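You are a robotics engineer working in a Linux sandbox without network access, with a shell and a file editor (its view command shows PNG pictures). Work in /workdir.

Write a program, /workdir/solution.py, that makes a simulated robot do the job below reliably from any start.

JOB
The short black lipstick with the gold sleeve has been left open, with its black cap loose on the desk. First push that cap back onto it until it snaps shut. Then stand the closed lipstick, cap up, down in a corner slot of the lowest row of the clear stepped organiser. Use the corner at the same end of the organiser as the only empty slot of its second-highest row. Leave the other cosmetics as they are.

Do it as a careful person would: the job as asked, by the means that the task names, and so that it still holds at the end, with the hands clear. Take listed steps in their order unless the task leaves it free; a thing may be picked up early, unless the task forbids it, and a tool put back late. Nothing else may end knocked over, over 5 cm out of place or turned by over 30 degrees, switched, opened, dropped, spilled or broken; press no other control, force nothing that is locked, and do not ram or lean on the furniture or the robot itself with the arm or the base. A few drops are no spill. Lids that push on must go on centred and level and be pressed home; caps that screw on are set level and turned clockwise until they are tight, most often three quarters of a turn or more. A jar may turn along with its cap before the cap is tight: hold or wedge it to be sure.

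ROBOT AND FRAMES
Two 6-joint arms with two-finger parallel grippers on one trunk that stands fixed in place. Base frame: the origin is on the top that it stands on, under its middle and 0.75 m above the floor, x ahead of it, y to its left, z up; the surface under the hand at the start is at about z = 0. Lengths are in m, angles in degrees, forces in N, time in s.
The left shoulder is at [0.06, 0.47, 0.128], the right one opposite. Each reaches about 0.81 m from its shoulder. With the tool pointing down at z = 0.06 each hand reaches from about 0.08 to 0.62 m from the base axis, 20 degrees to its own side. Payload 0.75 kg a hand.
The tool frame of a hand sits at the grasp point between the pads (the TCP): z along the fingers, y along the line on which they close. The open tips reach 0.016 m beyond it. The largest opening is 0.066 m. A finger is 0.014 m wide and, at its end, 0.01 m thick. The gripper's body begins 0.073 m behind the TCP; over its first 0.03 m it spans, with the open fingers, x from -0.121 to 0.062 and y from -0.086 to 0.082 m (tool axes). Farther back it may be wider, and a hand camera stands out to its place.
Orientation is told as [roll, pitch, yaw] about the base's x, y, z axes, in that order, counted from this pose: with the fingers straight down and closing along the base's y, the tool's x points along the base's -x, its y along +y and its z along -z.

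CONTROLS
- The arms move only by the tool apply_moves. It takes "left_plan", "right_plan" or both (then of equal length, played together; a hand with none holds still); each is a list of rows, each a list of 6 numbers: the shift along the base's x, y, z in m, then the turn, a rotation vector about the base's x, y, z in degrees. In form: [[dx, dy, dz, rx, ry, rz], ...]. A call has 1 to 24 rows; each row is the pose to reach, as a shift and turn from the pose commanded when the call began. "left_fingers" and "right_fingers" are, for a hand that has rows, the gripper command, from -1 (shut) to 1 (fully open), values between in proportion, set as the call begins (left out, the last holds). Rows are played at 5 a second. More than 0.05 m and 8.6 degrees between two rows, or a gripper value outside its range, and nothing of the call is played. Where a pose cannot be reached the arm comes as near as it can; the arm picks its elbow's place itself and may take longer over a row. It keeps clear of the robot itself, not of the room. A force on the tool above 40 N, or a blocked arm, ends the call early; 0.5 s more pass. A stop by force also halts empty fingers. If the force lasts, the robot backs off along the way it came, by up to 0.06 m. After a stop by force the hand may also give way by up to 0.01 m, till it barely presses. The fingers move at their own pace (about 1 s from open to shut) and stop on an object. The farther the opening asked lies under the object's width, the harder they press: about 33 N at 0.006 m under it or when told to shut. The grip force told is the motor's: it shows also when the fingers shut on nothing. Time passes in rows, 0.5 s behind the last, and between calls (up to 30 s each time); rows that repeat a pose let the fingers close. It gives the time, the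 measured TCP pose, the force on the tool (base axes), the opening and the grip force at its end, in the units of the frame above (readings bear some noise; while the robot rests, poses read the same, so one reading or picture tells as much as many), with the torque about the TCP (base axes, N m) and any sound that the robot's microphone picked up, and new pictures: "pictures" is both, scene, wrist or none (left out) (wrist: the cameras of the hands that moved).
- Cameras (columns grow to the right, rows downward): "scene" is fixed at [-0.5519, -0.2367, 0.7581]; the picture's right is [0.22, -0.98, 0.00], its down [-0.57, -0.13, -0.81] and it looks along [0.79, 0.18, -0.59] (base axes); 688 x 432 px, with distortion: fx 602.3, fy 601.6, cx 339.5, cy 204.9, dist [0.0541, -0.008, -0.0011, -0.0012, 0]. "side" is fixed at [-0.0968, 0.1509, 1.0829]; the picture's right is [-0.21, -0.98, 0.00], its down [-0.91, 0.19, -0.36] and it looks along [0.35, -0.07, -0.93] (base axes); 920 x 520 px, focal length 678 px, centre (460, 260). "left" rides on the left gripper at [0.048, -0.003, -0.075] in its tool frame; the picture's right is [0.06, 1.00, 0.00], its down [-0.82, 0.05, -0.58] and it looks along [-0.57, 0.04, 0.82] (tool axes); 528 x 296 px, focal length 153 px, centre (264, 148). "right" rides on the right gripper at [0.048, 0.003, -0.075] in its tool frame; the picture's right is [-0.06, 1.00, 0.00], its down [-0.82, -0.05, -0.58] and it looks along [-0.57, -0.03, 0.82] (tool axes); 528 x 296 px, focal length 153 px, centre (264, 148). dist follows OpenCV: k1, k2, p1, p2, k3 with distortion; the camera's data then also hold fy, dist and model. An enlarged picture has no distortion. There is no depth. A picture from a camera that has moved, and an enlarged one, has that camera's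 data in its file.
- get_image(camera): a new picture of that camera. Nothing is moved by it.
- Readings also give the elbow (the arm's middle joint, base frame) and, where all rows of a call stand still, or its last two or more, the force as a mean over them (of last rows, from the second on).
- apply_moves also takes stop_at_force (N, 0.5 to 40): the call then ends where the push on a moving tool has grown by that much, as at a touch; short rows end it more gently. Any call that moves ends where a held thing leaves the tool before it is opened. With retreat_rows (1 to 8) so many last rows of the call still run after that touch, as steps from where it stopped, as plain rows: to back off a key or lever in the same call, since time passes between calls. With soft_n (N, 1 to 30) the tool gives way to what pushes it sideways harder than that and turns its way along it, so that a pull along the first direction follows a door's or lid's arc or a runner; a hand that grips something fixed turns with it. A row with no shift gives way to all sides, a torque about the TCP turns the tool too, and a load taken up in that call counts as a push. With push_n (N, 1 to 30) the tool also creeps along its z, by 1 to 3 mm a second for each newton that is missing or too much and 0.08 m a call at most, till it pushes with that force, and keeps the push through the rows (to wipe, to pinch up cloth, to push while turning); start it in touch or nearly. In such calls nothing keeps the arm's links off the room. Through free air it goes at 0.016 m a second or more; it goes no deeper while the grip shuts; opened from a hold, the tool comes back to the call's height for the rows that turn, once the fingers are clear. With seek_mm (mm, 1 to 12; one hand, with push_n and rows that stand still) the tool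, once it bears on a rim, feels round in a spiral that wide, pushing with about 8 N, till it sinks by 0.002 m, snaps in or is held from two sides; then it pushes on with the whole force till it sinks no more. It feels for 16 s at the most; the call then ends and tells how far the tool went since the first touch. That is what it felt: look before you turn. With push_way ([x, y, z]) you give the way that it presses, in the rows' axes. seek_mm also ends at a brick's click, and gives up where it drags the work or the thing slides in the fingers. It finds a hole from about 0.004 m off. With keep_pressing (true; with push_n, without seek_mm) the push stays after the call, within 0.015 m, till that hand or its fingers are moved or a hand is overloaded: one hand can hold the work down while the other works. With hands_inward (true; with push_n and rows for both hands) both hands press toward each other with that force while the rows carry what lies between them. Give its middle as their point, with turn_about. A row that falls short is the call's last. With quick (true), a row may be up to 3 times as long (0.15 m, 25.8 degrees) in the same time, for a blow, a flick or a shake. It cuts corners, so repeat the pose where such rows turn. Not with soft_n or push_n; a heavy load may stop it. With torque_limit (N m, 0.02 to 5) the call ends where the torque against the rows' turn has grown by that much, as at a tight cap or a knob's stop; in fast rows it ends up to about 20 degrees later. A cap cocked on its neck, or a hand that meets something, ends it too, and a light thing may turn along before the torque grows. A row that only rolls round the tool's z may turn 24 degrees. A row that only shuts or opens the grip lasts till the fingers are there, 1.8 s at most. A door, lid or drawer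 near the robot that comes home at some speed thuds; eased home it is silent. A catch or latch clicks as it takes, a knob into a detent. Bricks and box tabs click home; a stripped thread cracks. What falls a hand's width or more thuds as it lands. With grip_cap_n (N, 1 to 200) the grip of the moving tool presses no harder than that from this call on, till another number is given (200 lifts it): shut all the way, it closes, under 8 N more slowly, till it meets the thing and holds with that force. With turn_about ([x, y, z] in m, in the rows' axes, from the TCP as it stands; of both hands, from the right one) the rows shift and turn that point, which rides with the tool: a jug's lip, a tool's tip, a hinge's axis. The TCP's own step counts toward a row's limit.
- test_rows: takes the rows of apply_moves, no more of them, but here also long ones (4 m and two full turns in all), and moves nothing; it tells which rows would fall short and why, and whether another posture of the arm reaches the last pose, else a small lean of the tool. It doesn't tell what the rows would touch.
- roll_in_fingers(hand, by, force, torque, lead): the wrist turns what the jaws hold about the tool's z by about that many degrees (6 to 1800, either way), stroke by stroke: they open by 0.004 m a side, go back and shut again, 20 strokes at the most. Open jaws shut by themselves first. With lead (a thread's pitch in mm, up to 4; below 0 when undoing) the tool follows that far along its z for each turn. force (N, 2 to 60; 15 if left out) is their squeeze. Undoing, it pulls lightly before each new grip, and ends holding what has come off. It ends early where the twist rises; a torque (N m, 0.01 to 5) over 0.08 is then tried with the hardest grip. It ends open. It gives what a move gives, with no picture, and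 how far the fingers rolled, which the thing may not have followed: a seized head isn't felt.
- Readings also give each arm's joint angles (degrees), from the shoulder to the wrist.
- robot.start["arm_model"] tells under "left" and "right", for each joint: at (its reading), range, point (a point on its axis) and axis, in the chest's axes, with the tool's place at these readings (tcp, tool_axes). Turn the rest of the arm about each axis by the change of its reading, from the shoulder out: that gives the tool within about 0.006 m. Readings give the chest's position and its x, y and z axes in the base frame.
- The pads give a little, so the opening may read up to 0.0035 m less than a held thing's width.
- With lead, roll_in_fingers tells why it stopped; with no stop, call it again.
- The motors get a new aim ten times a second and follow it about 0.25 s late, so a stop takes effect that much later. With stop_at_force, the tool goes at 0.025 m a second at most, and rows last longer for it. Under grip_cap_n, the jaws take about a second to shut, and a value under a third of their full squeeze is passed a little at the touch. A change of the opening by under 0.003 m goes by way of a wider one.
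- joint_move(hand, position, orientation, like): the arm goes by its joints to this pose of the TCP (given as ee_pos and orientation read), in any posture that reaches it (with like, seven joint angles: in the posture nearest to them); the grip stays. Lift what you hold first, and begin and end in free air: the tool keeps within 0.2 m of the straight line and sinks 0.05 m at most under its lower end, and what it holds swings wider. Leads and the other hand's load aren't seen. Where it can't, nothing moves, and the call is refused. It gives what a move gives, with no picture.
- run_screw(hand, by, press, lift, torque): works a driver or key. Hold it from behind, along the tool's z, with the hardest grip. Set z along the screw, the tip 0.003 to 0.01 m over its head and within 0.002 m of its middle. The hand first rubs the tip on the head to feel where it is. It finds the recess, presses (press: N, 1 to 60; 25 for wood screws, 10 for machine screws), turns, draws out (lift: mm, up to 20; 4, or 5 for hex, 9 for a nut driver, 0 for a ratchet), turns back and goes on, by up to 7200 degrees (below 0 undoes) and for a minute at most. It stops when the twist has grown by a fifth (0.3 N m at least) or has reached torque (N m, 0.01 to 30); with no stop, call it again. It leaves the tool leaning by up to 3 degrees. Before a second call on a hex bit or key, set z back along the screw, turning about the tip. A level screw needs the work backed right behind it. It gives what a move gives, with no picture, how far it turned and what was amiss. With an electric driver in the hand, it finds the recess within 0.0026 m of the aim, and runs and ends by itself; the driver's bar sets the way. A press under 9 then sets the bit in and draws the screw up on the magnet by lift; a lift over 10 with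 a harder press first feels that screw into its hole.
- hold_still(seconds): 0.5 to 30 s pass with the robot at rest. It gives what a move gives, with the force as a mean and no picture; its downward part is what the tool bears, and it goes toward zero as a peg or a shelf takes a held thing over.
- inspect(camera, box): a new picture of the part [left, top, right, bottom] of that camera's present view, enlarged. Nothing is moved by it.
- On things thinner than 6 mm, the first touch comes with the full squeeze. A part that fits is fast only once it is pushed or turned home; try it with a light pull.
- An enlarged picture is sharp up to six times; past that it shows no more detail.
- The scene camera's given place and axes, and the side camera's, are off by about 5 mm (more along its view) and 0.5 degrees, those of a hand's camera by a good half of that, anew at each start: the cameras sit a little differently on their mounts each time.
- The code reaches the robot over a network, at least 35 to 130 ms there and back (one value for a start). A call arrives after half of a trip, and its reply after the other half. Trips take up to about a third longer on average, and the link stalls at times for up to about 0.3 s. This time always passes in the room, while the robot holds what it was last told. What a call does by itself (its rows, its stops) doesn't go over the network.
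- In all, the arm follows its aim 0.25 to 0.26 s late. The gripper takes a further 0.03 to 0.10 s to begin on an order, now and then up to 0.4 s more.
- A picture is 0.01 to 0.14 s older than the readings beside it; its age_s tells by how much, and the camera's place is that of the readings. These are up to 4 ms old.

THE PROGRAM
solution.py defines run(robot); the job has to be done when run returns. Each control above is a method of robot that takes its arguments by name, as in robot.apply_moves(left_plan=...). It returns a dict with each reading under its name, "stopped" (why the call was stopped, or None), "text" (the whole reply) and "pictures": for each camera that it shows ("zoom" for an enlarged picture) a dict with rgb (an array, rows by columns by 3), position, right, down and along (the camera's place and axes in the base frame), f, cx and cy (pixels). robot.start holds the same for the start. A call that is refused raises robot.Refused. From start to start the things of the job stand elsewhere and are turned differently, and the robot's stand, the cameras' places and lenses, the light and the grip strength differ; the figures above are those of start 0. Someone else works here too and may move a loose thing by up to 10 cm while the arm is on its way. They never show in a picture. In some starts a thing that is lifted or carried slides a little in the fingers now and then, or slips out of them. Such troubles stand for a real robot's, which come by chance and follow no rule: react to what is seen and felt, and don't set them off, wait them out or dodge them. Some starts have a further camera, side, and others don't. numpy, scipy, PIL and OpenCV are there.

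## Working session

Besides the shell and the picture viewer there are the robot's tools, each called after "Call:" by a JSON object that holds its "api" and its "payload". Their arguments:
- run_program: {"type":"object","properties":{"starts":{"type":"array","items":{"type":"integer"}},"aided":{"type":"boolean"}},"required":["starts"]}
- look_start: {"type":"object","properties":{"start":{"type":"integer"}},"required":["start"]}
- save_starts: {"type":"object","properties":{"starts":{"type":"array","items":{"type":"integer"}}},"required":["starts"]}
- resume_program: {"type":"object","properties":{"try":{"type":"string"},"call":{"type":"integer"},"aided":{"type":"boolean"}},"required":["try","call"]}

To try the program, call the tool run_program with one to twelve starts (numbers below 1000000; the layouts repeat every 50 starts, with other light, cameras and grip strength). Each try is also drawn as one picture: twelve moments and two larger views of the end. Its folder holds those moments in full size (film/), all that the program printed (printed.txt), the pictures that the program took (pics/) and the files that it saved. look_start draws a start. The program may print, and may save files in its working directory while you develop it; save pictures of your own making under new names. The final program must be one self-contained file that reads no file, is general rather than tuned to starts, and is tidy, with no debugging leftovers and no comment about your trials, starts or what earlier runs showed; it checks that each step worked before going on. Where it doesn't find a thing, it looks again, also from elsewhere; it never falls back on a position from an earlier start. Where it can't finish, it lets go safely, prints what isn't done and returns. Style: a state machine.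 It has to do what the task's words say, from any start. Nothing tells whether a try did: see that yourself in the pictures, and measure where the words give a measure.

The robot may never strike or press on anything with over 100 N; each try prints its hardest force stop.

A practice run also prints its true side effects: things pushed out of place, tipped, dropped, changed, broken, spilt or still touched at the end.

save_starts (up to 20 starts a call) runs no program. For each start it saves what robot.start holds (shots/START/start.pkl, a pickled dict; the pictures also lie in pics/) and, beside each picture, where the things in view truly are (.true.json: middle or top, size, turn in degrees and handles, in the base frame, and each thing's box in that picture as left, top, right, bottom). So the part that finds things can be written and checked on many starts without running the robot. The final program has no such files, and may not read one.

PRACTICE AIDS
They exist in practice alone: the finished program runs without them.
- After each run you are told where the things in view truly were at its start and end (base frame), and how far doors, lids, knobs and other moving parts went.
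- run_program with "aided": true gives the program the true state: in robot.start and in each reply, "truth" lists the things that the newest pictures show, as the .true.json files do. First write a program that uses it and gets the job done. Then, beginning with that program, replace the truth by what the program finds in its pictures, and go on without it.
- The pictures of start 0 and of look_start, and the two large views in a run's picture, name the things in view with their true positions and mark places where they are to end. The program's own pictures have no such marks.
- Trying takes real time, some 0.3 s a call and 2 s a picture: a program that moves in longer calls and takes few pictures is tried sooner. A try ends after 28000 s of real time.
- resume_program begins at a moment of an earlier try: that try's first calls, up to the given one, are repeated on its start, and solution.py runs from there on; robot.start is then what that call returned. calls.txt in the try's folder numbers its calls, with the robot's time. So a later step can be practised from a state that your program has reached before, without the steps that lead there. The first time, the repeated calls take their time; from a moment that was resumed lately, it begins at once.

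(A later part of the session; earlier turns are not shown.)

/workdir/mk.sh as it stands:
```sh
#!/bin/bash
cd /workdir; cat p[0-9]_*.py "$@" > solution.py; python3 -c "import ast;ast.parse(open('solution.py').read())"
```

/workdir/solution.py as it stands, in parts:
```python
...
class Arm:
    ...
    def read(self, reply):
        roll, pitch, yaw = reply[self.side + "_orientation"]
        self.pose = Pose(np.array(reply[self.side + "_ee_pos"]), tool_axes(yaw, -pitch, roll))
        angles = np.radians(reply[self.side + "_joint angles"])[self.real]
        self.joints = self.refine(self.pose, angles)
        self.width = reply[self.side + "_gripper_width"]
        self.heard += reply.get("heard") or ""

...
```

View /workdir/t.png

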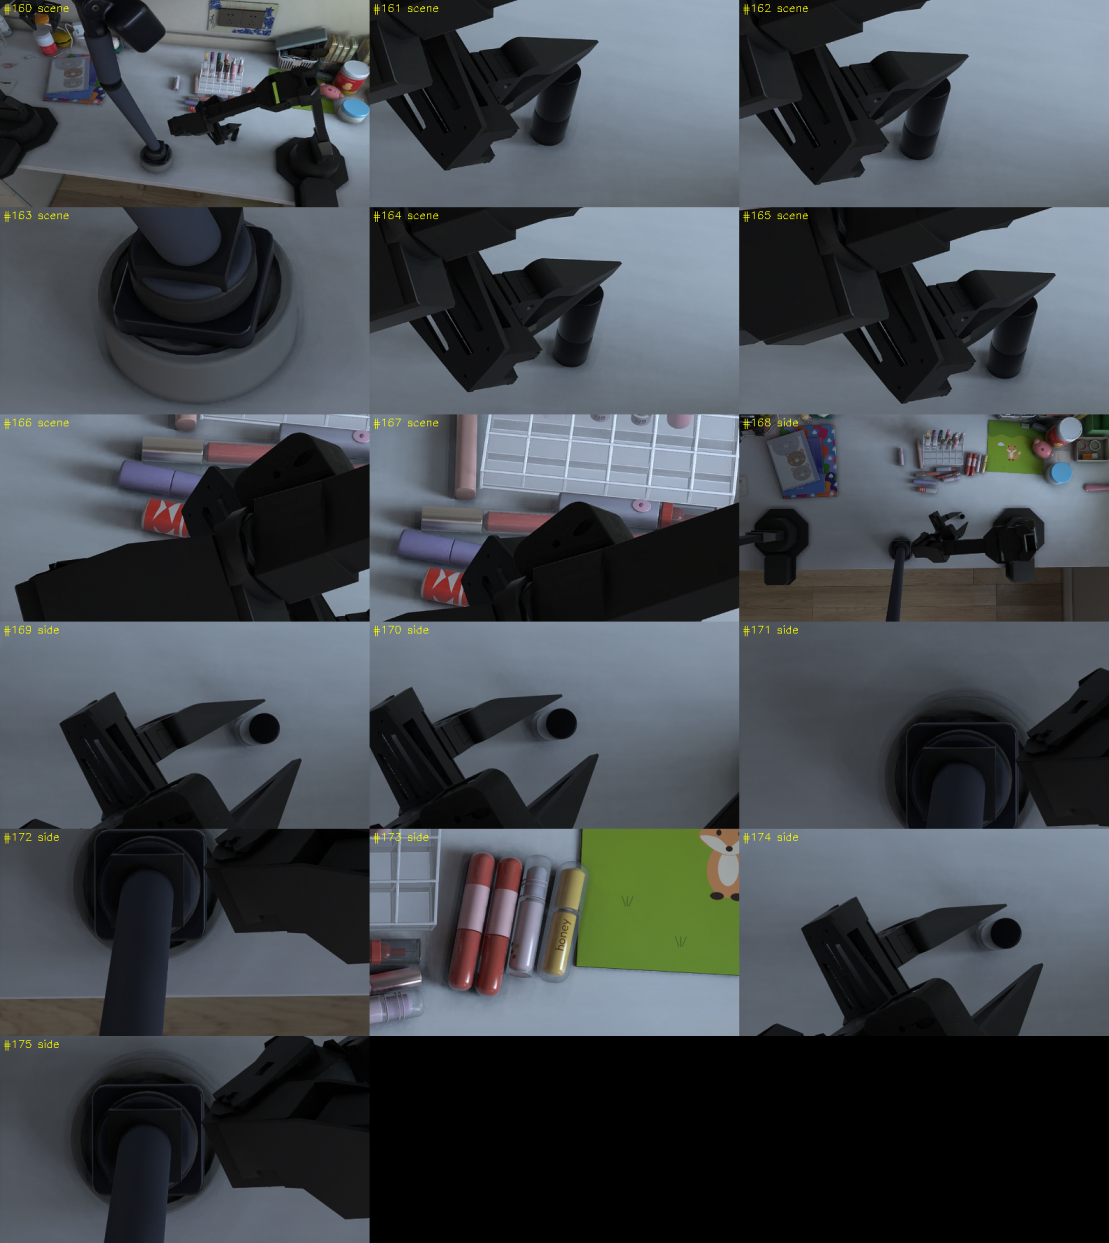

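```bash
cd /workdir && mkdir -p keep4 && cp p[0-9]_*.py dev.py keep4/ && ./mk.sh dev.py
```

```text
(no output)
```

Call:
{"api": "run_program", "payload": {"starts": [211,212,213,214,215,216,217,218,219,220,221,222]}}

```text
start 211: the program ran to its end; ended at 124 s after 84 calls; force stops 0; side effects: none; picture: runs/036_start211/film.png
truly, at the start (base frame, m): black lipstick middle [0.029, -0.165, 0.014], turned -115.0 degrees; front row sixth slot top [0.35, -0.18, 0.003], turned -89.0 degrees; square dusty pink lip gloss wand middle [0.401, -0.051, 0.079], turned -90.0 degrees; beige square lip gloss wand middle [0.427, -0.05, 0.103], turned -90.0 degrees; square mauve-pink lip gloss wand middle [0.401, -0.076, 0.078], turned -90.0 degrees; plum lip gloss wand middle [0.427, -0.072, 0.103], turned -90.0 degrees; black-capped rosewood lip gloss wand middle [0.401, -0.105, 0.078], turned -90.0 degrees; dark teal lip gloss wand middle [0.427, -0.097, 0.103], turned -90.0 degrees; square dusty pink lip gloss middle [0.401, -0.051, 0.054], turned -90.0 degrees; lilac lip gloss wand middle [0.268, -0.033, 0.009], turned -6.0 degrees; coral lip gloss wand middle [0.299, -0.044, 0.007], turned 4.0 degrees; black-capped terracotta lip gloss wand middle [0.402, -0.131, 0.078], turned -90.0 degrees; beige square lip gloss middle [0.427, -0.05, 0.074], turned -90.0 degrees; pink rosette lip gloss wand middle [0.427, -0.124, 0.102], turned -90.0 degrees; square mauve-pink lip gloss middle [0.401, -0.076, 0.054], turned -90.0 degrees; lilac lip gloss middle [0.266, -0.055, 0.008], turned -6.0 degrees
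truly, at the end (base frame, m): black lipstick middle [0.351, -0.18, 0.017], turned -138.0 degrees; front row sixth slot top [0.35, -0.18, 0.003], turned -89.0 degrees; cream jar lid middle [0.298, -0.573, 0.05], turned -115.0 degrees; purple exercise book middle [0.33, 0.442, 0.01], turned -85.0 degrees; plastic sticker wallet middle [0.353, 0.475, 0.014], turned -72.0 degrees; sweet tub lid middle [0.451, -0.58, 0.109], turned -128.0 degrees; colourful sticker magazine middle [0.351, 0.415, 0.006], turned -87.0 degrees; powder compact catch middle [0.378, -0.496, 0.01], slid to -0.0 (shut 0.0, open 0.002); powder compact lid middle [0.4, -0.516, 0.025], turned to 0.1 degrees (shut 0.0, open 100.0); lower puzzle magazine middle [0.343, 0.419, 0.002], turned -87.0 degrees; green mouse mat middle [0.412, -0.413, 0.001], turned -93.0 degrees; white cream jar middle [0.298, -0.573, 0.027], turned -115.0 degrees; yellow lip gloss middle [0.328, -0.278, 0.011], turned -102.0 degrees; pink piglet powder compact middle [0.4, -0.516, 0.008], turned -132.0 degrees; yellow lip gloss wand middle [0.349, -0.282, 0.011], turned -102.0 degrees; black sunglasses middle [0.548, -0.431, 0.094], turned -98.0 degrees
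truly, parts that move: powder compact lid turns from 0 (shut) to 100 (open) degrees: 0.1 at the start, 0.1 to 0.1 on the way, 0.1 at the end; powder compact catch slides from 0 (shut) to 2 (open) mm: -0 at the start, -0 to -0 on the way, -0 at the end; black lipstick sleeve turns from 0 (shut) to 300 (open) degrees: -0 at the start, -0 to 2.6 on the way, 2.6 at the end; black lipstick bullet slides from 0 (shut) to 14 (open) mm: -0 at the start, -0 to 0.1 on the way, 0.1 at the end
Done: the lipstick is capped and stands in the corner slot.

start 212: the program ran to its end; ended at 114 s after 81 calls; force stops 0; side effects: none; picture: runs/036_start212/film.png
truly, at the start (base frame, m): black lipstick middle [0.161, -0.154, 0.014], turned -80.0 degrees; front row sixth slot top [0.35, -0.18, 0.003], turned -89.0 degrees; plastic sticker wallet middle [0.353, 0.475, 0.014], turned -72.0 degrees; canister lid middle [0.494, 0.618, 0.108], turned -30.0 degrees; purple exercise book middle [0.33, 0.442, 0.01], turned -85.0 degrees; colourful sticker magazine middle [0.351, 0.415, 0.006], turned -87.0 degrees; lower puzzle magazine middle [0.343, 0.419, 0.002], turned -87.0 degrees; white charger cord middle [0.498, 0.567, 0.039]; white charger plug middle [0.572, 0.494, 0.087], turned -131.0 degrees; lamp head middle [0.55, 0.62, 0.153], turned to -0.1 degrees (shut -15.0, open 50.0); yellow lamb figure middle [0.526, 0.424, 0.026], turned -55.0 degrees; mint pen cap middle [0.566, 0.321, 0.13], turned -59.0 degrees; red and white canister middle [0.494, 0.618, 0.056], turned -30.0 degrees; clear green box lid middle [0.592, 0.434, 0.073], turned to -0.0 degrees (shut 0.0, open 115.0); clear jar lid middle [0.584, 0.497, 0.055], turned -90.0 degrees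; round hamster figure middle [0.546, 0.354, 0.048], turned -62.0 degrees
truly, at the end (base frame, m): black lipstick middle [0.352, -0.179, 0.017], turned -80.0 degrees; front row sixth slot top [0.351, -0.179, 0.003], turned -89.0 degrees; plastic sticker wallet middle [0.353, 0.475, 0.014], turned -72.0 degrees; canister lid middle [0.494, 0.618, 0.108], turned -30.0 degrees; purple exercise book middle [0.33, 0.442, 0.01], turned -85.0 degrees; colourful sticker magazine middle [0.351, 0.415, 0.006], turned -87.0 degrees; lower puzzle magazine middle [0.343, 0.419, 0.002], turned -87.0 degrees; white charger cord middle [0.498, 0.567, 0.039]; white charger plug middle [0.572, 0.494, 0.087], turned -131.0 degrees; lamp head middle [0.55, 0.62, 0.153], turned to -0.1 degrees (shut -15.0, open 50.0); yellow lamb figure middle [0.526, 0.424, 0.026], turned -55.0 degrees; mint pen cap middle [0.566, 0.321, 0.13], turned -59.0 degrees; red and white canister middle [0.494, 0.618, 0.056], turned -30.0 degrees; clear green box lid middle [0.592, 0.434, 0.073], turned to -0.0 degrees (shut 0.0, open 115.0); clear jar lid middle [0.584, 0.497, 0.055], turned -90.0 degrees; round hamster figure middle [0.546, 0.354, 0.048], turned -62.0 degrees
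truly, parts that move: lamp head turns from -15 (shut) to 50 (open) degrees: -0.1 at the start, -0.1 to -0.1 on the way, -0.1 at the end; clear green box lid turns from 0 (shut) to 115 (open) degrees: -0 at the start, -0 to -0 on the way, -0 at the end; black lipstick sleeve turns from 0 (shut) to 300 (open) degrees: -0 at the start, -0 to 3.7 on the way, 3.7 at the end; black lipstick bullet slides from 0 (shut) to 14 (open) mm: -0 at the start, -0 to 0.2 on the way, 0.2 at the end
Done: the lipstick is capped and stands in the corner slot.

start 213: the program ran to its end; ended at 120 s after 83 calls; force stops 0; side effects: none; picture: runs/036_start213/film.png
truly, at the start (base frame, m): black lipstick middle [0.103, -0.161, 0.014], turned -177.0 degrees; front row sixth slot top [0.35, -0.18, 0.003], turned -89.0 degrees; canister lid middle [0.494, 0.618, 0.108], turned -30.0 degrees; black sunglasses middle [0.548, -0.431, 0.094], turned -98.0 degrees; lamp head middle [0.55, 0.62, 0.153], turned to -0.1 degrees (shut -15.0, open 50.0); plastic sticker wallet middle [0.353, 0.474, 0.014], turned -72.0 degrees; small wire sunglasses middle [0.528, -0.381, 0.065], turned -90.0 degrees; white charger plug middle [0.573, 0.494, 0.087], turned -131.0 degrees; sweet tub lid middle [0.451, -0.58, 0.109], turned -128.0 degrees; purple exercise book middle [0.33, 0.442, 0.01], turned -85.0 degrees; colourful sticker magazine middle [0.351, 0.415, 0.006], turned -87.0 degrees; white charger cord middle [0.498, 0.566, 0.039]; mint pen cap middle [0.566, 0.321, 0.13], turned -59.0 degrees; green mouse mat middle [0.412, -0.414, 0.001], turned -93.0 degrees; lower puzzle magazine middle [0.343, 0.419, 0.002], turned -87.0 degrees; grey-blue glasses sleeve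 middle [0.593, -0.395, 0.122], turned -90.0 degrees
truly, at the end (base frame, m): black lipstick middle [0.351, -0.18, 0.017], turned 171.0 degrees; front row sixth slot top [0.35, -0.18, 0.003], turned -89.0 degrees; canister lid middle [0.494, 0.618, 0.108], turned -30.0 degrees; lamp head middle [0.55, 0.62, 0.153], turned to -0.1 degrees (shut -15.0, open 50.0); plastic sticker wallet middle [0.353, 0.474, 0.014], turned -72.0 degrees; white charger plug middle [0.573, 0.494, 0.087], turned -131.0 degrees; purple exercise book middle [0.33, 0.442, 0.01], turned -85.0 degrees; colourful sticker magazine middle [0.351, 0.415, 0.006], turned -87.0 degrees; white charger cord middle [0.498, 0.566, 0.039]; cream jar lid middle [0.298, -0.573, 0.05], turned -115.0 degrees; mint pen cap middle [0.566, 0.321, 0.13], turned -59.0 degrees; lower puzzle magazine middle [0.343, 0.419, 0.002], turned -87.0 degrees; yellow lamb figure middle [0.526, 0.424, 0.026], turned -55.0 degrees; sweet tub lid middle [0.451, -0.58, 0.109], turned -128.0 degrees; green-capped pen cap middle [0.552, 0.292, 0.123], turned -59.0 degrees; clear green box lid middle [0.592, 0.434, 0.073], turned to -0.0 degrees (shut 0.0, open 115.0)
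truly, parts that move: lamp head turns from -15 (shut) to 50 (open) degrees: -0.1 at the start, -0.1 to -0.1 on the way, -0.1 at the end; black lipstick sleeve turns from 0 (shut) to 300 (open) degrees: -0 at the start, -0 to 3.7 on the way, 3.7 at the end; black lipstick bullet slides from 0 (shut) to 14 (open) mm: -0 at the start, -0 to 0.2 on the way, 0.2 at the end; clear green box lid turns from 0 (shut) to 115 (open) degrees: -0 at the start, -0 to -0 on the way, -0 at the end
Done: the lipstick is capped and stands in the corner slot.

start 214: the program ran to its end; ended at 122 s after 87 calls; force stops 0; side effects: none; picture: runs/036_start214/film.png
truly, at the start (base frame, m): black lipstick middle [0.085, -0.145, 0.014], turned -79.0 degrees; front row sixth slot top [0.35, -0.18, 0.003], turned -89.0 degrees; plastic sticker wallet middle [0.353, 0.474, 0.014], turned -72.0 degrees; canister lid middle [0.494, 0.618, 0.108], turned -30.0 degrees; purple exercise book middle [0.33, 0.442, 0.01], turned -85.0 degrees; colourful sticker magazine middle [0.351, 0.415, 0.006], turned -87.0 degrees; white charger cord middle [0.498, 0.566, 0.039]; lower puzzle magazine middle [0.343, 0.419, 0.002], turned -87.0 degrees; lamp head middle [0.55, 0.62, 0.153], turned to -0.1 degrees (shut -15.0, open 50.0); white charger plug middle [0.573, 0.494, 0.087], turned -131.0 degrees; yellow lamb figure middle [0.526, 0.424, 0.026], turned -55.0 degrees; red and white canister middle [0.494, 0.618, 0.056], turned -30.0 degrees; mint pen cap middle [0.566, 0.321, 0.13], turned -59.0 degrees; clear green box lid middle [0.592, 0.434, 0.073], turned to -0.0 degrees (shut 0.0, open 115.0); clear jar lid middle [0.584, 0.497, 0.055], turned -90.0 degrees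; round hamster figure middle [0.546, 0.354, 0.048], turned -62.0 degrees
truly, at the end (base frame, m): black lipstick middle [0.349, -0.179, 0.017], turned -91.0 degrees; front row sixth slot top [0.35, -0.18, 0.003], turned -89.0 degrees; plastic sticker wallet middle [0.353, 0.474, 0.014], turned -72.0 degrees; canister lid middle [0.494, 0.618, 0.108], turned -30.0 degrees; purple exercise book middle [0.33, 0.442, 0.01], turned -85.0 degrees; colourful sticker magazine middle [0.351, 0.415, 0.006], turned -87.0 degrees; white charger cord middle [0.498, 0.566, 0.039]; lower puzzle magazine middle [0.343, 0.419, 0.002], turned -87.0 degrees; lamp head middle [0.55, 0.62, 0.153], turned to -0.1 degrees (shut -15.0, open 50.0); white charger plug middle [0.573, 0.494, 0.087], turned -131.0 degrees; yellow lamb figure middle [0.526, 0.424, 0.026], turned -55.0 degrees; red and white canister middle [0.494, 0.618, 0.056], turned -30.0 degrees; mint pen cap middle [0.566, 0.321, 0.13], turned -59.0 degrees; clear green box lid middle [0.592, 0.434, 0.073], turned to -0.0 degrees (shut 0.0, open 115.0); clear jar lid middle [0.584, 0.497, 0.055], turned -90.0 degrees; round hamster figure middle [0.546, 0.354, 0.048], turned -62.0 degrees
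truly, parts that move: lamp head turns from -15 (shut) to 50 (open) degrees: -0.1 at the start, -0.1 to -0.1 on the way, -0.1 at the end; clear green box lid turns from 0 (shut) to 115 (open) degrees: -0 at the start, -0 to -0 on the way, -0 at the end; black lipstick sleeve turns from 0 (shut) to 300 (open) degrees: -0 at the start, -0 to 3 on the way, 3 at the end; black lipstick bullet slides from 0 (shut) to 14 (open) mm: -0 at the start, -0 to 0.1 on the way, 0.1 at the end
Done: the lipstick is capped and stands in the corner slot.

start 215: the program ran to its end; ended at 113 s after 85 calls; force stops 0; side effects: none; picture: runs/036_start215/film.png
truly, at the start (base frame, m): black lipstick middle [0.128, -0.318, 0.014], turned -77.0 degrees; front row sixth slot top [0.35, -0.23, 0.003], turned -89.0 degrees; canister lid middle [0.494, 0.568, 0.108], turned -30.0 degrees; lamp head middle [0.55, 0.57, 0.153], turned to -0.1 degrees (shut -15.0, open 50.0); brick-red lip gloss wand middle [0.428, -0.23, 0.095], turned -90.0 degrees; pink pearl lip gloss wand middle [0.402, -0.205, 0.077], turned -90.0 degrees; white charger cord middle [0.498, 0.516, 0.039]; plastic sticker wallet middle [0.353, 0.424, 0.014], turned -72.0 degrees; red and white canister middle [0.494, 0.568, 0.056], turned -30.0 degrees; dove-topped lip gloss wand middle [0.428, -0.204, 0.093], turned -90.0 degrees; yellow lip gloss middle [0.328, -0.328, 0.011], turned -102.0 degrees; white charger plug middle [0.573, 0.444, 0.087], turned -131.0 degrees; black-capped terracotta lip gloss wand middle [0.402, -0.181, 0.078], turned -90.0 degrees; pink rosette lip gloss wand middle [0.427, -0.174, 0.102], turned -90.0 degrees; pale pink flowered lip gloss middle [0.335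, -0.306, 0.009], turned -101.0 degrees; yellow lip gloss wand middle [0.349, -0.332, 0.011], turned -102.0 degrees
truly, at the end (base frame, m): black lipstick middle [0.351, -0.229, 0.017], turned -72.0 degrees; front row sixth slot top [0.35, -0.23, 0.003], turned -89.0 degrees; canister lid middle [0.494, 0.568, 0.108], turned -30.0 degrees; lamp head middle [0.55, 0.57, 0.153], turned to -0.1 degrees (shut -15.0, open 50.0); white charger cord middle [0.498, 0.516, 0.039]; plastic sticker wallet middle [0.353, 0.424, 0.014], turned -72.0 degrees; red and white canister middle [0.494, 0.568, 0.056], turned -30.0 degrees; white charger plug middle [0.573, 0.444, 0.087], turned -131.0 degrees; yellow lip gloss middle [0.328, -0.328, 0.011], turned -102.0 degrees; purple exercise book middle [0.33, 0.392, 0.01], turned -85.0 degrees; lamp neck middle [0.575, 0.589, 0.101], turned to -0.0 degrees (shut -25.0, open 40.0); yellow lip gloss wand middle [0.349, -0.332, 0.011], turned -102.0 degrees; brick-red lip gloss wand middle [0.428, -0.23, 0.095], turned -90.0 degrees; colourful sticker magazine middle [0.351, 0.365, 0.006], turned -87.0 degrees; clear jar lid middle [0.584, 0.447, 0.055], turned -90.0 degrees; pale pink flowered lip gloss middle [0.335, -0.306, 0.009], turned -101.0 degrees
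truly, parts that move: lamp head turns from -15 (shut) to 50 (open) degrees: -0.1 at the start, -0.1 to -0.1 on the way, -0.1 at the end; black lipstick sleeve turns from 0 (shut) to 300 (open) degrees: -0 at the start, -0 to 5.8 on the way, 5.8 at the end; black lipstick bullet slides from 0 (shut) to 14 (open) mm: -0 at the start, -0 to 0.3 on the way, 0.3 at the end; lamp neck turns from -25 (shut) to 40 (open) degrees: -0 at the start, -0 to -0 on the way, -0 at the end
Done: the lipstick is capped and stands in the corner slot.

start 216: the program ran to its end; ended at 125 s after 87 calls; force stops 0; side effects: none; picture: runs/036_start216/film.png
truly, at the start (base frame, m): black lipstick middle [0.12, -0.088, 0.014], turned 71.0 degrees; front row sixth slot top [0.35, -0.18, 0.003], turned -89.0 degrees; square dusty pink lip gloss wand middle [0.401, -0.051, 0.079], turned -90.0 degrees; beige square lip gloss wand middle [0.427, -0.05, 0.103], turned -90.0 degrees; square mauve-pink lip gloss wand middle [0.401, -0.077, 0.078], turned -90.0 degrees; plum lip gloss wand middle [0.427, -0.072, 0.103], turned -90.0 degrees; black-capped rosewood lip gloss wand middle [0.401, -0.105, 0.078], turned -90.0 degrees; dark teal lip gloss wand middle [0.427, -0.097, 0.103], turned -90.0 degrees; lilac lip gloss wand middle [0.268, -0.033, 0.009], turned -6.0 degrees; coral lip gloss wand middle [0.299, -0.044, 0.007], turned 4.0 degrees; square dusty pink lip gloss middle [0.401, -0.051, 0.054], turned -90.0 degrees; beige square lip gloss middle [0.427, -0.05, 0.074], turned -90.0 degrees; red and white lipstick middle [0.237, -0.031, 0.01], turned 174.0 degrees; lilac lip gloss middle [0.266, -0.055, 0.008], turned -6.0 degrees; black-capped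 terracotta lip gloss wand middle [0.402, -0.131, 0.078], turned -90.0 degrees; square mauve-pink lip gloss middle [0.401, -0.077, 0.054], turned -90.0 degrees
truly, at the end (base frame, m): black lipstick middle [0.349, -0.181, 0.017], turned 60.0 degrees; front row sixth slot top [0.35, -0.18, 0.003], turned -89.0 degrees; cream jar lid middle [0.298, -0.573, 0.05], turned -115.0 degrees; purple exercise book middle [0.33, 0.442, 0.01], turned -85.0 degrees; sweet tub lid middle [0.451, -0.58, 0.109], turned -128.0 degrees; plastic sticker wallet middle [0.353, 0.474, 0.014], turned -72.0 degrees; colourful sticker magazine middle [0.351, 0.415, 0.006], turned -87.0 degrees; powder compact catch middle [0.378, -0.497, 0.01], slid to -0.0 (shut 0.0, open 0.002); powder compact lid middle [0.4, -0.516, 0.025], turned to 0.1 degrees (shut 0.0, open 100.0); lower puzzle magazine middle [0.343, 0.419, 0.002], turned -87.0 degrees; green mouse mat middle [0.412, -0.414, 0.001], turned -93.0 degrees; white cream jar middle [0.298, -0.573, 0.027], turned -115.0 degrees; pink piglet powder compact middle [0.4, -0.516, 0.008], turned -132.0 degrees; yellow lip gloss middle [0.328, -0.278, 0.011], turned -102.0 degrees; yellow lip gloss wand middle [0.349, -0.282, 0.011], turned -102.0 degrees; black sunglasses middle [0.548, -0.431, 0.094], turned -98.0 degrees
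truly, parts that move: powder compact lid turns from 0 (shut) to 100 (open) degrees: 0.1 at the start, 0.1 to 0.1 on the way, 0.1 at the end; powder compact catch slides from 0 (shut) to 2 (open) mm: -0 at the start, -0 to -0 on the way, -0 at the end; black lipstick sleeve turns from 0 (shut) to 300 (open) degrees: -0 at the start, -0 to -0 on the way, -0 at the end; black lipstick bullet slides from 0 (shut) to 14 (open) mm: -0 at the start, -0 to -0 on the way, -0 at the end
Done: the lipstick is capped and stands in the corner slot.

start 217: the program ran to its end; ended at 121 s after 83 calls; force stops 0; side effects: none; picture: runs/036_start217/film.png
truly, at the start (base frame, m): black lipstick middle [0.084, -0.104, 0.014], turned 103.0 degrees; front row sixth slot top [0.35, -0.18, 0.003], turned -89.0 degrees; square dusty pink lip gloss wand middle [0.401, -0.051, 0.079], turned -90.0 degrees; beige square lip gloss wand middle [0.427, -0.05, 0.103], turned -90.0 degrees; square mauve-pink lip gloss wand middle [0.401, -0.077, 0.078], turned -90.0 degrees; plum lip gloss wand middle [0.427, -0.072, 0.103], turned -90.0 degrees; black-capped rosewood lip gloss wand middle [0.401, -0.105, 0.078], turned -90.0 degrees; dark teal lip gloss wand middle [0.427, -0.097, 0.103], turned -90.0 degrees; lilac lip gloss wand middle [0.268, -0.033, 0.009], turned -6.0 degrees; coral lip gloss wand middle [0.299, -0.044, 0.007], turned 4.0 degrees; square dusty pink lip gloss middle [0.401, -0.051, 0.054], turned -90.0 degrees; red and white lipstick middle [0.237, -0.031, 0.01], turned 174.0 degrees; beige square lip gloss middle [0.427, -0.05, 0.074], turned -90.0 degrees; lilac lip gloss middle [0.266, -0.055, 0.008], turned -6.0 degrees; black-capped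 terracotta lip gloss wand middle [0.402, -0.131, 0.078], turned -90.0 degrees; square mauve-pink lip gloss middle [0.401, -0.077, 0.054], turned -90.0 degrees
truly, at the end (base frame, m): black lipstick middle [0.35, -0.18, 0.017], turned 70.0 degrees; front row sixth slot top [0.35, -0.18, 0.003], turned -89.0 degrees; cream jar lid middle [0.298, -0.573, 0.05], turned -115.0 degrees; purple exercise book middle [0.33, 0.442, 0.01], turned -85.0 degrees; plastic sticker wallet middle [0.353, 0.474, 0.014], turned -72.0 degrees; sweet tub lid middle [0.451, -0.58, 0.109], turned -128.0 degrees; colourful sticker magazine middle [0.351, 0.415, 0.006], turned -87.0 degrees; powder compact catch middle [0.378, -0.497, 0.01], slid to -0.0 (shut 0.0, open 0.002); lower puzzle magazine middle [0.343, 0.419, 0.002], turned -87.0 degrees; powder compact lid middle [0.4, -0.516, 0.025], turned to 0.1 degrees (shut 0.0, open 100.0); green mouse mat middle [0.412, -0.414, 0.001], turned -93.0 degrees; white cream jar middle [0.298, -0.573, 0.027], turned -115.0 degrees; yellow lip gloss middle [0.328, -0.278, 0.011], turned -102.0 degrees; pink piglet powder compact middle [0.4, -0.516, 0.008], turned -132.0 degrees; yellow lip gloss wand middle [0.349, -0.282, 0.011], turned -102.0 degrees; black sunglasses middle [0.548, -0.431, 0.094], turned -98.0 degrees
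truly, parts that move: powder compact lid turns from 0 (shut) to 100 (open) degrees: 0.1 at the start, 0.1 to 0.1 on the way, 0.1 at the end; powder compact catch slides from 0 (shut) to 2 (open) mm: -0 at the start, -0 to -0 on the way, -0 at the end; black lipstick sleeve turns from 0 (shut) to 300 (open) degrees: -0 at the start, -0 to -0 on the way, -0 at the end; black lipstick bullet slides from 0 (shut) to 14 (open) mm: -0 at the start, -0 to -0 on the way, -0 at the end
Done: the lipstick is capped and stands in the corner slot.

start 218: the program ran to its end; ended at 113 s after 86 calls; force stops 0; side effects: none; picture: runs/036_start218/film.png
truly, at the start (base frame, m): black lipstick middle [0.167, -0.187, 0.014], turned -2.0 degrees; front row sixth slot top [0.35, -0.18, 0.003], turned -89.0 degrees; canister lid middle [0.494, 0.618, 0.108], turned -30.0 degrees; lamp head middle [0.55, 0.62, 0.153], turned to -0.1 degrees (shut -15.0, open 50.0); brick-red lip gloss wand middle [0.428, -0.18, 0.095], turned -90.0 degrees; plastic sticker wallet middle [0.353, 0.474, 0.014], turned -72.0 degrees; white charger plug middle [0.573, 0.494, 0.087], turned -131.0 degrees; mint pen cap middle [0.566, 0.321, 0.13], turned -59.0 degrees; purple exercise book middle [0.33, 0.442, 0.01], turned -85.0 degrees; white charger cord middle [0.498, 0.566, 0.039]; colourful sticker magazine middle [0.351, 0.415, 0.006], turned -87.0 degrees; yellow lip gloss wand middle [0.349, -0.282, 0.011], turned -102.0 degrees; yellow lip gloss middle [0.328, -0.278, 0.011], turned -102.0 degrees; lower puzzle magazine middle [0.343, 0.419, 0.002], turned -87.0 degrees; short black pen cap middle [0.581, 0.325, 0.123], turned -58.0 degrees; green-capped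 pen cap middle [0.552, 0.292, 0.123], turned -59.0 degrees
truly, at the end (base frame, m): black lipstick middle [0.351, -0.18, 0.017], turned 1.0 degrees; front row sixth slot top [0.35, -0.18, 0.003], turned -89.0 degrees; canister lid middle [0.494, 0.618, 0.108], turned -30.0 degrees; lamp head middle [0.55, 0.62, 0.153], turned to -0.1 degrees (shut -15.0, open 50.0); cream jar lid middle [0.298, -0.573, 0.05], turned -115.0 degrees; plastic sticker wallet middle [0.353, 0.474, 0.014], turned -72.0 degrees; white charger plug middle [0.573, 0.494, 0.087], turned -131.0 degrees; mint pen cap middle [0.566, 0.321, 0.13], turned -59.0 degrees; purple exercise book middle [0.33, 0.442, 0.01], turned -85.0 degrees; sweet tub lid middle [0.451, -0.58, 0.109], turned -128.0 degrees; white charger cord middle [0.498, 0.566, 0.039]; colourful sticker magazine middle [0.351, 0.415, 0.006], turned -87.0 degrees; powder compact catch middle [0.378, -0.497, 0.01], slid to -0.0 (shut 0.0, open 0.002); powder compact lid middle [0.4, -0.516, 0.025], turned to 0.1 degrees (shut 0.0, open 100.0); lower puzzle magazine middle [0.343, 0.419, 0.002], turned -87.0 degrees; short black pen cap middle [0.581, 0.325, 0.123], turned -58.0 degrees
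truly, parts that move: lamp head turns from -15 (shut) to 50 (open) degrees: -0.1 at the start, -0.1 to -0.1 on the way, -0.1 at the end; black lipstick sleeve turns from 0 (shut) to 300 (open) degrees: -0 at the start, -0 to 1.7 on the way, 1.7 at the end; black lipstick bullet slides from 0 (shut) to 14 (open) mm: -0 at the start, -0 to 0.1 on the way, 0.1 at the end; powder compact catch slides from 0 (shut) to 2 (open) mm: -0 at the start, -0 to -0 on the way, -0 at the end; powder compact lid turns from 0 (shut) to 100 (open) degrees: 0.1 at the start, 0.1 to 0.1 on the way, 0.1 at the end
Done: the lipstick is capped and stands in the corner slot.

start 219: the program ran to its end; ended at 127 s after 91 calls; force stops 0; side effects: none; picture: runs/036_start219/film.png
truly, at the start (base frame, m): black lipstick middle [0.162, -0.093, 0.014], turned 37.0 degrees; front row sixth slot top [0.35, -0.18, 0.003], turned -89.0 degrees; square dusty pink lip gloss wand middle [0.401, -0.051, 0.079], turned -90.0 degrees; beige square lip gloss wand middle [0.427, -0.05, 0.103], turned -90.0 degrees; square mauve-pink lip gloss wand middle [0.401, -0.076, 0.078], turned -90.0 degrees; plum lip gloss wand middle [0.427, -0.072, 0.103], turned -90.0 degrees; black-capped rosewood lip gloss wand middle [0.401, -0.105, 0.078], turned -90.0 degrees; dark teal lip gloss wand middle [0.427, -0.097, 0.103], turned -90.0 degrees; lilac lip gloss wand middle [0.268, -0.033, 0.009], turned -6.0 degrees; sweet tub lid middle [0.451, -0.58, 0.109], turned -128.0 degrees; coral lip gloss wand middle [0.299, -0.044, 0.007], turned 4.0 degrees; square dusty pink lip gloss middle [0.401, -0.051, 0.054], turned -90.0 degrees; red and white lipstick middle [0.237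, -0.031, 0.01], turned 174.0 degrees; lilac lip gloss middle [0.266, -0.055, 0.008], turned -6.0 degrees; beige square lip gloss middle [0.427, -0.05, 0.074], turned -90.0 degrees; square mauve-pink lip gloss middle [0.401, -0.076, 0.054], turned -90.0 degrees
truly, at the end (base frame, m): black lipstick middle [0.35, -0.179, 0.017], turned 34.0 degrees; front row sixth slot top [0.35, -0.18, 0.003], turned -89.0 degrees; cream jar lid middle [0.298, -0.573, 0.05], turned -115.0 degrees; purple exercise book middle [0.33, 0.442, 0.01], turned -85.0 degrees; sweet tub lid middle [0.451, -0.58, 0.109], turned -128.0 degrees; plastic sticker wallet middle [0.353, 0.475, 0.014], turned -72.0 degrees; colourful sticker magazine middle [0.351, 0.415, 0.006], turned -87.0 degrees; powder compact catch middle [0.378, -0.496, 0.01], slid to -0.0 (shut 0.0, open 0.002); powder compact lid middle [0.4, -0.516, 0.025], turned to 0.1 degrees (shut 0.0, open 100.0); lower puzzle magazine middle [0.343, 0.419, 0.002], turned -87.0 degrees; green mouse mat middle [0.412, -0.413, 0.001], turned -93.0 degrees; white cream jar middle [0.298, -0.573, 0.027], turned -115.0 degrees; pink piglet powder compact middle [0.4, -0.516, 0.008], turned -132.0 degrees; yellow lip gloss middle [0.328, -0.278, 0.011], turned -102.0 degrees; yellow lip gloss wand middle [0.349, -0.282, 0.011], turned -102.0 degrees; black sunglasses middle [0.548, -0.431, 0.094], turned -98.0 degrees
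truly, parts that move: powder compact lid turns from 0 (shut) to 100 (open) degrees: 0.1 at the start, 0.1 to 0.1 on the way, 0.1 at the end; powder compact catch slides from 0 (shut) to 2 (open) mm: -0 at the start, -0 to -0 on the way, -0 at the end; timer start button slides from 0 (shut) to 1 (open) mm: -0 at the start, -0 to -0 on the way, -0 at the end; black lipstick sleeve turns from 0 (shut) to 300 (open) degrees: -0 at the start, -0 to 3.5 on the way, 3.5 at the end; black lipstick bullet slides from 0 (shut) to 14 (open) mm: -0 at the start, -0 to 0.2 on the way, 0.2 at the end
Done: the lipstick is capped and stands in the corner slot.

start 220: the program ran to its end; ended at 117 s after 80 calls; force stops 0; side effects: none; picture: runs/036_start220/film.png
truly, at the start (base frame, m): black lipstick middle [0.179, -0.268, 0.014], turned 6.0 degrees; front row sixth slot top [0.35, -0.18, 0.003], turned -89.0 degrees; sweet tub lid middle [0.451, -0.58, 0.109], turned -128.0 degrees; cream jar lid middle [0.298, -0.573, 0.05], turned -115.0 degrees; canister lid middle [0.494, 0.618, 0.108], turned -30.0 degrees; lamp head middle [0.55, 0.62, 0.153], turned to -0.1 degrees (shut -15.0, open 50.0); plastic sticker wallet middle [0.353, 0.474, 0.014], turned -72.0 degrees; powder compact lid middle [0.4, -0.516, 0.025], turned to 0.1 degrees (shut 0.0, open 100.0); white charger plug middle [0.573, 0.494, 0.087], turned -131.0 degrees; purple exercise book middle [0.33, 0.442, 0.01], turned -85.0 degrees; powder compact catch middle [0.378, -0.497, 0.01], slid to -0.0 (shut 0.0, open 0.002); mint pen cap middle [0.566, 0.321, 0.13], turned -59.0 degrees; white cream jar middle [0.298, -0.573, 0.027], turned -115.0 degrees; colourful sticker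 magazine middle [0.351, 0.415, 0.006], turned -87.0 degrees; white charger cord middle [0.498, 0.566, 0.039]; lower puzzle magazine middle [0.343, 0.419, 0.002], turned -87.0 degrees
truly, at the end (base frame, m): black lipstick middle [0.349, -0.179, 0.017], turned 23.0 degrees; front row sixth slot top [0.35, -0.18, 0.003], turned -89.0 degrees; canister lid middle [0.494, 0.618, 0.108], turned -30.0 degrees; lamp head middle [0.55, 0.62, 0.153], turned to -0.1 degrees (shut -15.0, open 50.0); plastic sticker wallet middle [0.353, 0.474, 0.014], turned -72.0 degrees; white charger plug middle [0.573, 0.494, 0.087], turned -131.0 degrees; cream jar lid middle [0.298, -0.573, 0.05], turned -115.0 degrees; purple exercise book middle [0.33, 0.442, 0.01], turned -85.0 degrees; mint pen cap middle [0.566, 0.321, 0.13], turned -59.0 degrees; colourful sticker magazine middle [0.351, 0.415, 0.006], turned -87.0 degrees; white charger cord middle [0.498, 0.566, 0.039]; lower puzzle magazine middle [0.343, 0.419, 0.002], turned -87.0 degrees; sweet tub lid middle [0.451, -0.58, 0.109], turned -128.0 degrees; powder compact catch middle [0.378, -0.497, 0.01], slid to -0.0 (shut 0.0, open 0.002); yellow lamb figure middle [0.526, 0.424, 0.026], turned -55.0 degrees; short black pen cap middle [0.581, 0.325, 0.123], turned -58.0 degrees
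truly, parts that move: lamp head turns from -15 (shut) to 50 (open) degrees: -0.1 at the start, -0.1 to -0.1 on the way, -0.1 at the end; powder compact lid turns from 0 (shut) to 100 (open) degrees: 0.1 at the start, 0.1 to 0.1 on the way, 0.1 at the end; powder compact catch slides from 0 (shut) to 2 (open) mm: -0 at the start, -0 to -0 on the way, -0 at the end; black lipstick bullet slides from 0 (shut) to 14 (open) mm: -0 at the start, -0 to 0.2 on the way, 0.1 at the end; black lipstick sleeve turns from 0 (shut) to 300 (open) degrees: -0 at the start, -0 to 3.8 on the way, 2.9 at the end
Done: the lipstick is capped and stands in the corner slot.

start 221: the program ran to its end; ended at 120 s after 85 calls; force stops 0; side effects: none; picture: runs/036_start221/film.png
truly, at the start (base frame, m): black lipstick middle [0.076, -0.174, 0.014], turned -109.0 degrees; front row sixth slot top [0.35, -0.18, 0.003], turned -89.0 degrees; square dusty pink lip gloss wand middle [0.401, -0.051, 0.079], turned -90.0 degrees; beige square lip gloss wand middle [0.427, -0.05, 0.103], turned -90.0 degrees; square mauve-pink lip gloss wand middle [0.401, -0.077, 0.078], turned -90.0 degrees; plum lip gloss wand middle [0.427, -0.072, 0.103], turned -90.0 degrees; black-capped rosewood lip gloss wand middle [0.401, -0.105, 0.078], turned -90.0 degrees; dark teal lip gloss wand middle [0.427, -0.097, 0.103], turned -90.0 degrees; lilac lip gloss wand middle [0.268, -0.033, 0.009], turned -6.0 degrees; square dusty pink lip gloss middle [0.401, -0.051, 0.054], turned -90.0 degrees; coral lip gloss wand middle [0.299, -0.044, 0.007], turned 4.0 degrees; beige square lip gloss middle [0.427, -0.05, 0.074], turned -90.0 degrees; red and white lipstick middle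 [0.237, -0.031, 0.01], turned 174.0 degrees; black-capped terracotta lip gloss wand middle [0.402, -0.131, 0.078], turned -90.0 degrees; square mauve-pink lip gloss middle [0.401, -0.077, 0.054], turned -90.0 degrees; plum lip gloss middle [0.427, -0.072, 0.075], turned -90.0 degrees
truly, at the end (base frame, m): black lipstick middle [0.35, -0.179, 0.017], turned -131.0 degrees; front row sixth slot top [0.35, -0.18, 0.003], turned -89.0 degrees; cream jar lid middle [0.298, -0.573, 0.05], turned -115.0 degrees; sweet tub lid middle [0.451, -0.58, 0.109], turned -128.0 degrees; purple exercise book middle [0.33, 0.442, 0.01], turned -85.0 degrees; plastic sticker wallet middle [0.353, 0.474, 0.014], turned -72.0 degrees; powder compact catch middle [0.378, -0.497, 0.01], slid to -0.0 (shut 0.0, open 0.002); powder compact lid middle [0.4, -0.516, 0.025], turned to 0.1 degrees (shut 0.0, open 100.0); colourful sticker magazine middle [0.351, 0.415, 0.006], turned -87.0 degrees; lower puzzle magazine middle [0.343, 0.419, 0.002], turned -87.0 degrees; green mouse mat middle [0.412, -0.414, 0.001], turned -93.0 degrees; white cream jar middle [0.298, -0.573, 0.027], turned -115.0 degrees; pink piglet powder compact middle [0.4, -0.516, 0.008], turned -132.0 degrees; yellow lip gloss middle [0.328, -0.278, 0.011], turned -102.0 degrees; yellow lip gloss wand middle [0.349, -0.282, 0.011], turned -102.0 degrees; black sunglasses middle [0.548, -0.431, 0.094], turned -98.0 degrees
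truly, parts that move: powder compact catch slides from 0 (shut) to 2 (open) mm: -0 at the start, -0 to -0 on the way, -0 at the end; black lipstick sleeve turns from 0 (shut) to 300 (open) degrees: -0 at the start, -0 to 2.5 on the way, 2.4 at the end; black lipstick bullet slides from 0 (shut) to 14 (open) mm: -0 at the start, -0 to 0.1 on the way, 0.1 at the end; powder compact lid turns from 0 (shut) to 100 (open) degrees: 0.1 at the start, 0.1 to 0.1 on the way, 0.1 at the end
Done: the lipstick is capped and stands in the corner slot.

start 222: the program ran to its end; ended at 112 s after 79 calls; force stops 0; side effects: none; picture: runs/036_start222/film.png
truly, at the start (base frame, m): black lipstick middle [0.161, -0.33, 0.014], turned -130.0 degrees; front row sixth slot top [0.35, -0.23, 0.003], turned -89.0 degrees; canister lid middle [0.494, 0.568, 0.108], turned -30.0 degrees; lamp head middle [0.55, 0.57, 0.153], turned to -0.1 degrees (shut -15.0, open 50.0); white charger cord middle [0.498, 0.517, 0.039]; plastic sticker wallet middle [0.353, 0.425, 0.014], turned -72.0 degrees; red and white canister middle [0.494, 0.568, 0.056], turned -30.0 degrees; purple exercise book middle [0.33, 0.392, 0.01], turned -85.0 degrees; white charger plug middle [0.572, 0.444, 0.087], turned -131.0 degrees; colourful sticker magazine middle [0.351, 0.365, 0.006], turned -87.0 degrees; lower puzzle magazine middle [0.343, 0.369, 0.002], turned -87.0 degrees; lamp neck middle [0.575, 0.589, 0.101], turned to -0.0 degrees (shut -25.0, open 40.0); clear jar lid middle [0.584, 0.447, 0.055], turned -90.0 degrees; yellow lamb figure middle [0.526, 0.374, 0.026], turned -55.0 degrees; clear green box lid middle [0.592, 0.384, 0.073], turned to -0.0 degrees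 (shut 0.0, open 115.0); burger desk lamp middle [0.567, 0.54, 0.021], turned -90.0 degrees
truly, at the end (base frame, m): black lipstick middle [0.351, -0.229, 0.017], turned -106.0 degrees; front row sixth slot top [0.351, -0.23, 0.003], turned -89.0 degrees; canister lid middle [0.494, 0.568, 0.108], turned -30.0 degrees; lamp head middle [0.55, 0.57, 0.153], turned to -0.1 degrees (shut -15.0, open 50.0); white charger cord middle [0.498, 0.517, 0.039]; plastic sticker wallet middle [0.353, 0.425, 0.014], turned -72.0 degrees; red and white canister middle [0.494, 0.568, 0.056], turned -30.0 degrees; purple exercise book middle [0.33, 0.392, 0.01], turned -85.0 degrees; white charger plug middle [0.572, 0.444, 0.087], turned -131.0 degrees; colourful sticker magazine middle [0.351, 0.365, 0.006], turned -87.0 degrees; lower puzzle magazine middle [0.343, 0.369, 0.002], turned -87.0 degrees; lamp neck middle [0.575, 0.589, 0.101], turned to -0.0 degrees (shut -25.0, open 40.0); clear jar lid middle [0.584, 0.447, 0.055], turned -90.0 degrees; yellow lamb figure middle [0.526, 0.374, 0.026], turned -55.0 degrees; clear green box lid middle [0.592, 0.384, 0.073], turned to -0.0 degrees (shut 0.0, open 115.0); yellow lip gloss middle [0.328, -0.328, 0.011], turned -102.0 degrees
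truly, parts that move: lamp head turns from -15 (shut) to 50 (open) degrees: -0.1 at the start, -0.1 to -0.1 on the way, -0.1 at the end; lamp neck turns from -25 (shut) to 40 (open) degrees: -0 at the start, -0 to -0 on the way, -0 at the end; clear green box lid turns from 0 (shut) to 115 (open) degrees: -0 at the start, -0 to -0 on the way, -0 at the end; black lipstick sleeve turns from 0 (shut) to 300 (open) degrees: -0 at the start, -0 to 0.8 on the way, 0.8 at the end; black lipstick bullet slides from 0 (shut) to 14 (open) mm: -0 at the start, -0 to -0 on the way, 0 at the end
Done: the lipstick is capped and stands in the corner slot.
```

```bash
cd /workdir && cat mk.sh && ls && for f in p[0-9]_*.py; do cmp $f keep4/$f; done; ./mk.sh && wc solution.py && python3 -c "import ast;ast.parse(open('solution.py').read());print('ok')"
```

```text
#!/bin/bash
cd /workdir; cat p[0-9]_*.py "$@" > solution.py; python3 -c "import ast;ast.parse(open('solution.py').read())"
arm1.py
dev.py
ev.sh
fr.pkl
fr.py
fr2.py
fr3.py
fr4.py
keep
keep2
keep3
keep4
kin.py
l1.py
l2.py
l3.py
l4.py
l5.py
lib.py
m1.py
mk.sh
mont.py
mv.py
mvd.py
o0.txt
o1.py
o1.txt
o10.py
o2.py
o3.py
o4.py
o5.py
o6.py
o7.py
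o8.py
o9.py
old
orgfits.pkl
orgviews.pkl
orgviews2.pkl
p0_head.py
p1_geo.py
p2_round.py
p3_org.py
p4_arm.py
p5_hand.py
p6_job.py
pics
plot.py
pv.py
replay.py
runs
shots
sl.py
slotviews.pkl
sm.py
so.py
solution.py
st.py
start0
summ.py
t.png
t1.png
t1.py
t2.py
t3.py
t4.py
t5.py
tile.py
u1.py
u2.py
v1.py
x_drop.py
x_look.py
x_map.py
 1357  7581 63138 solution.py
ok
```

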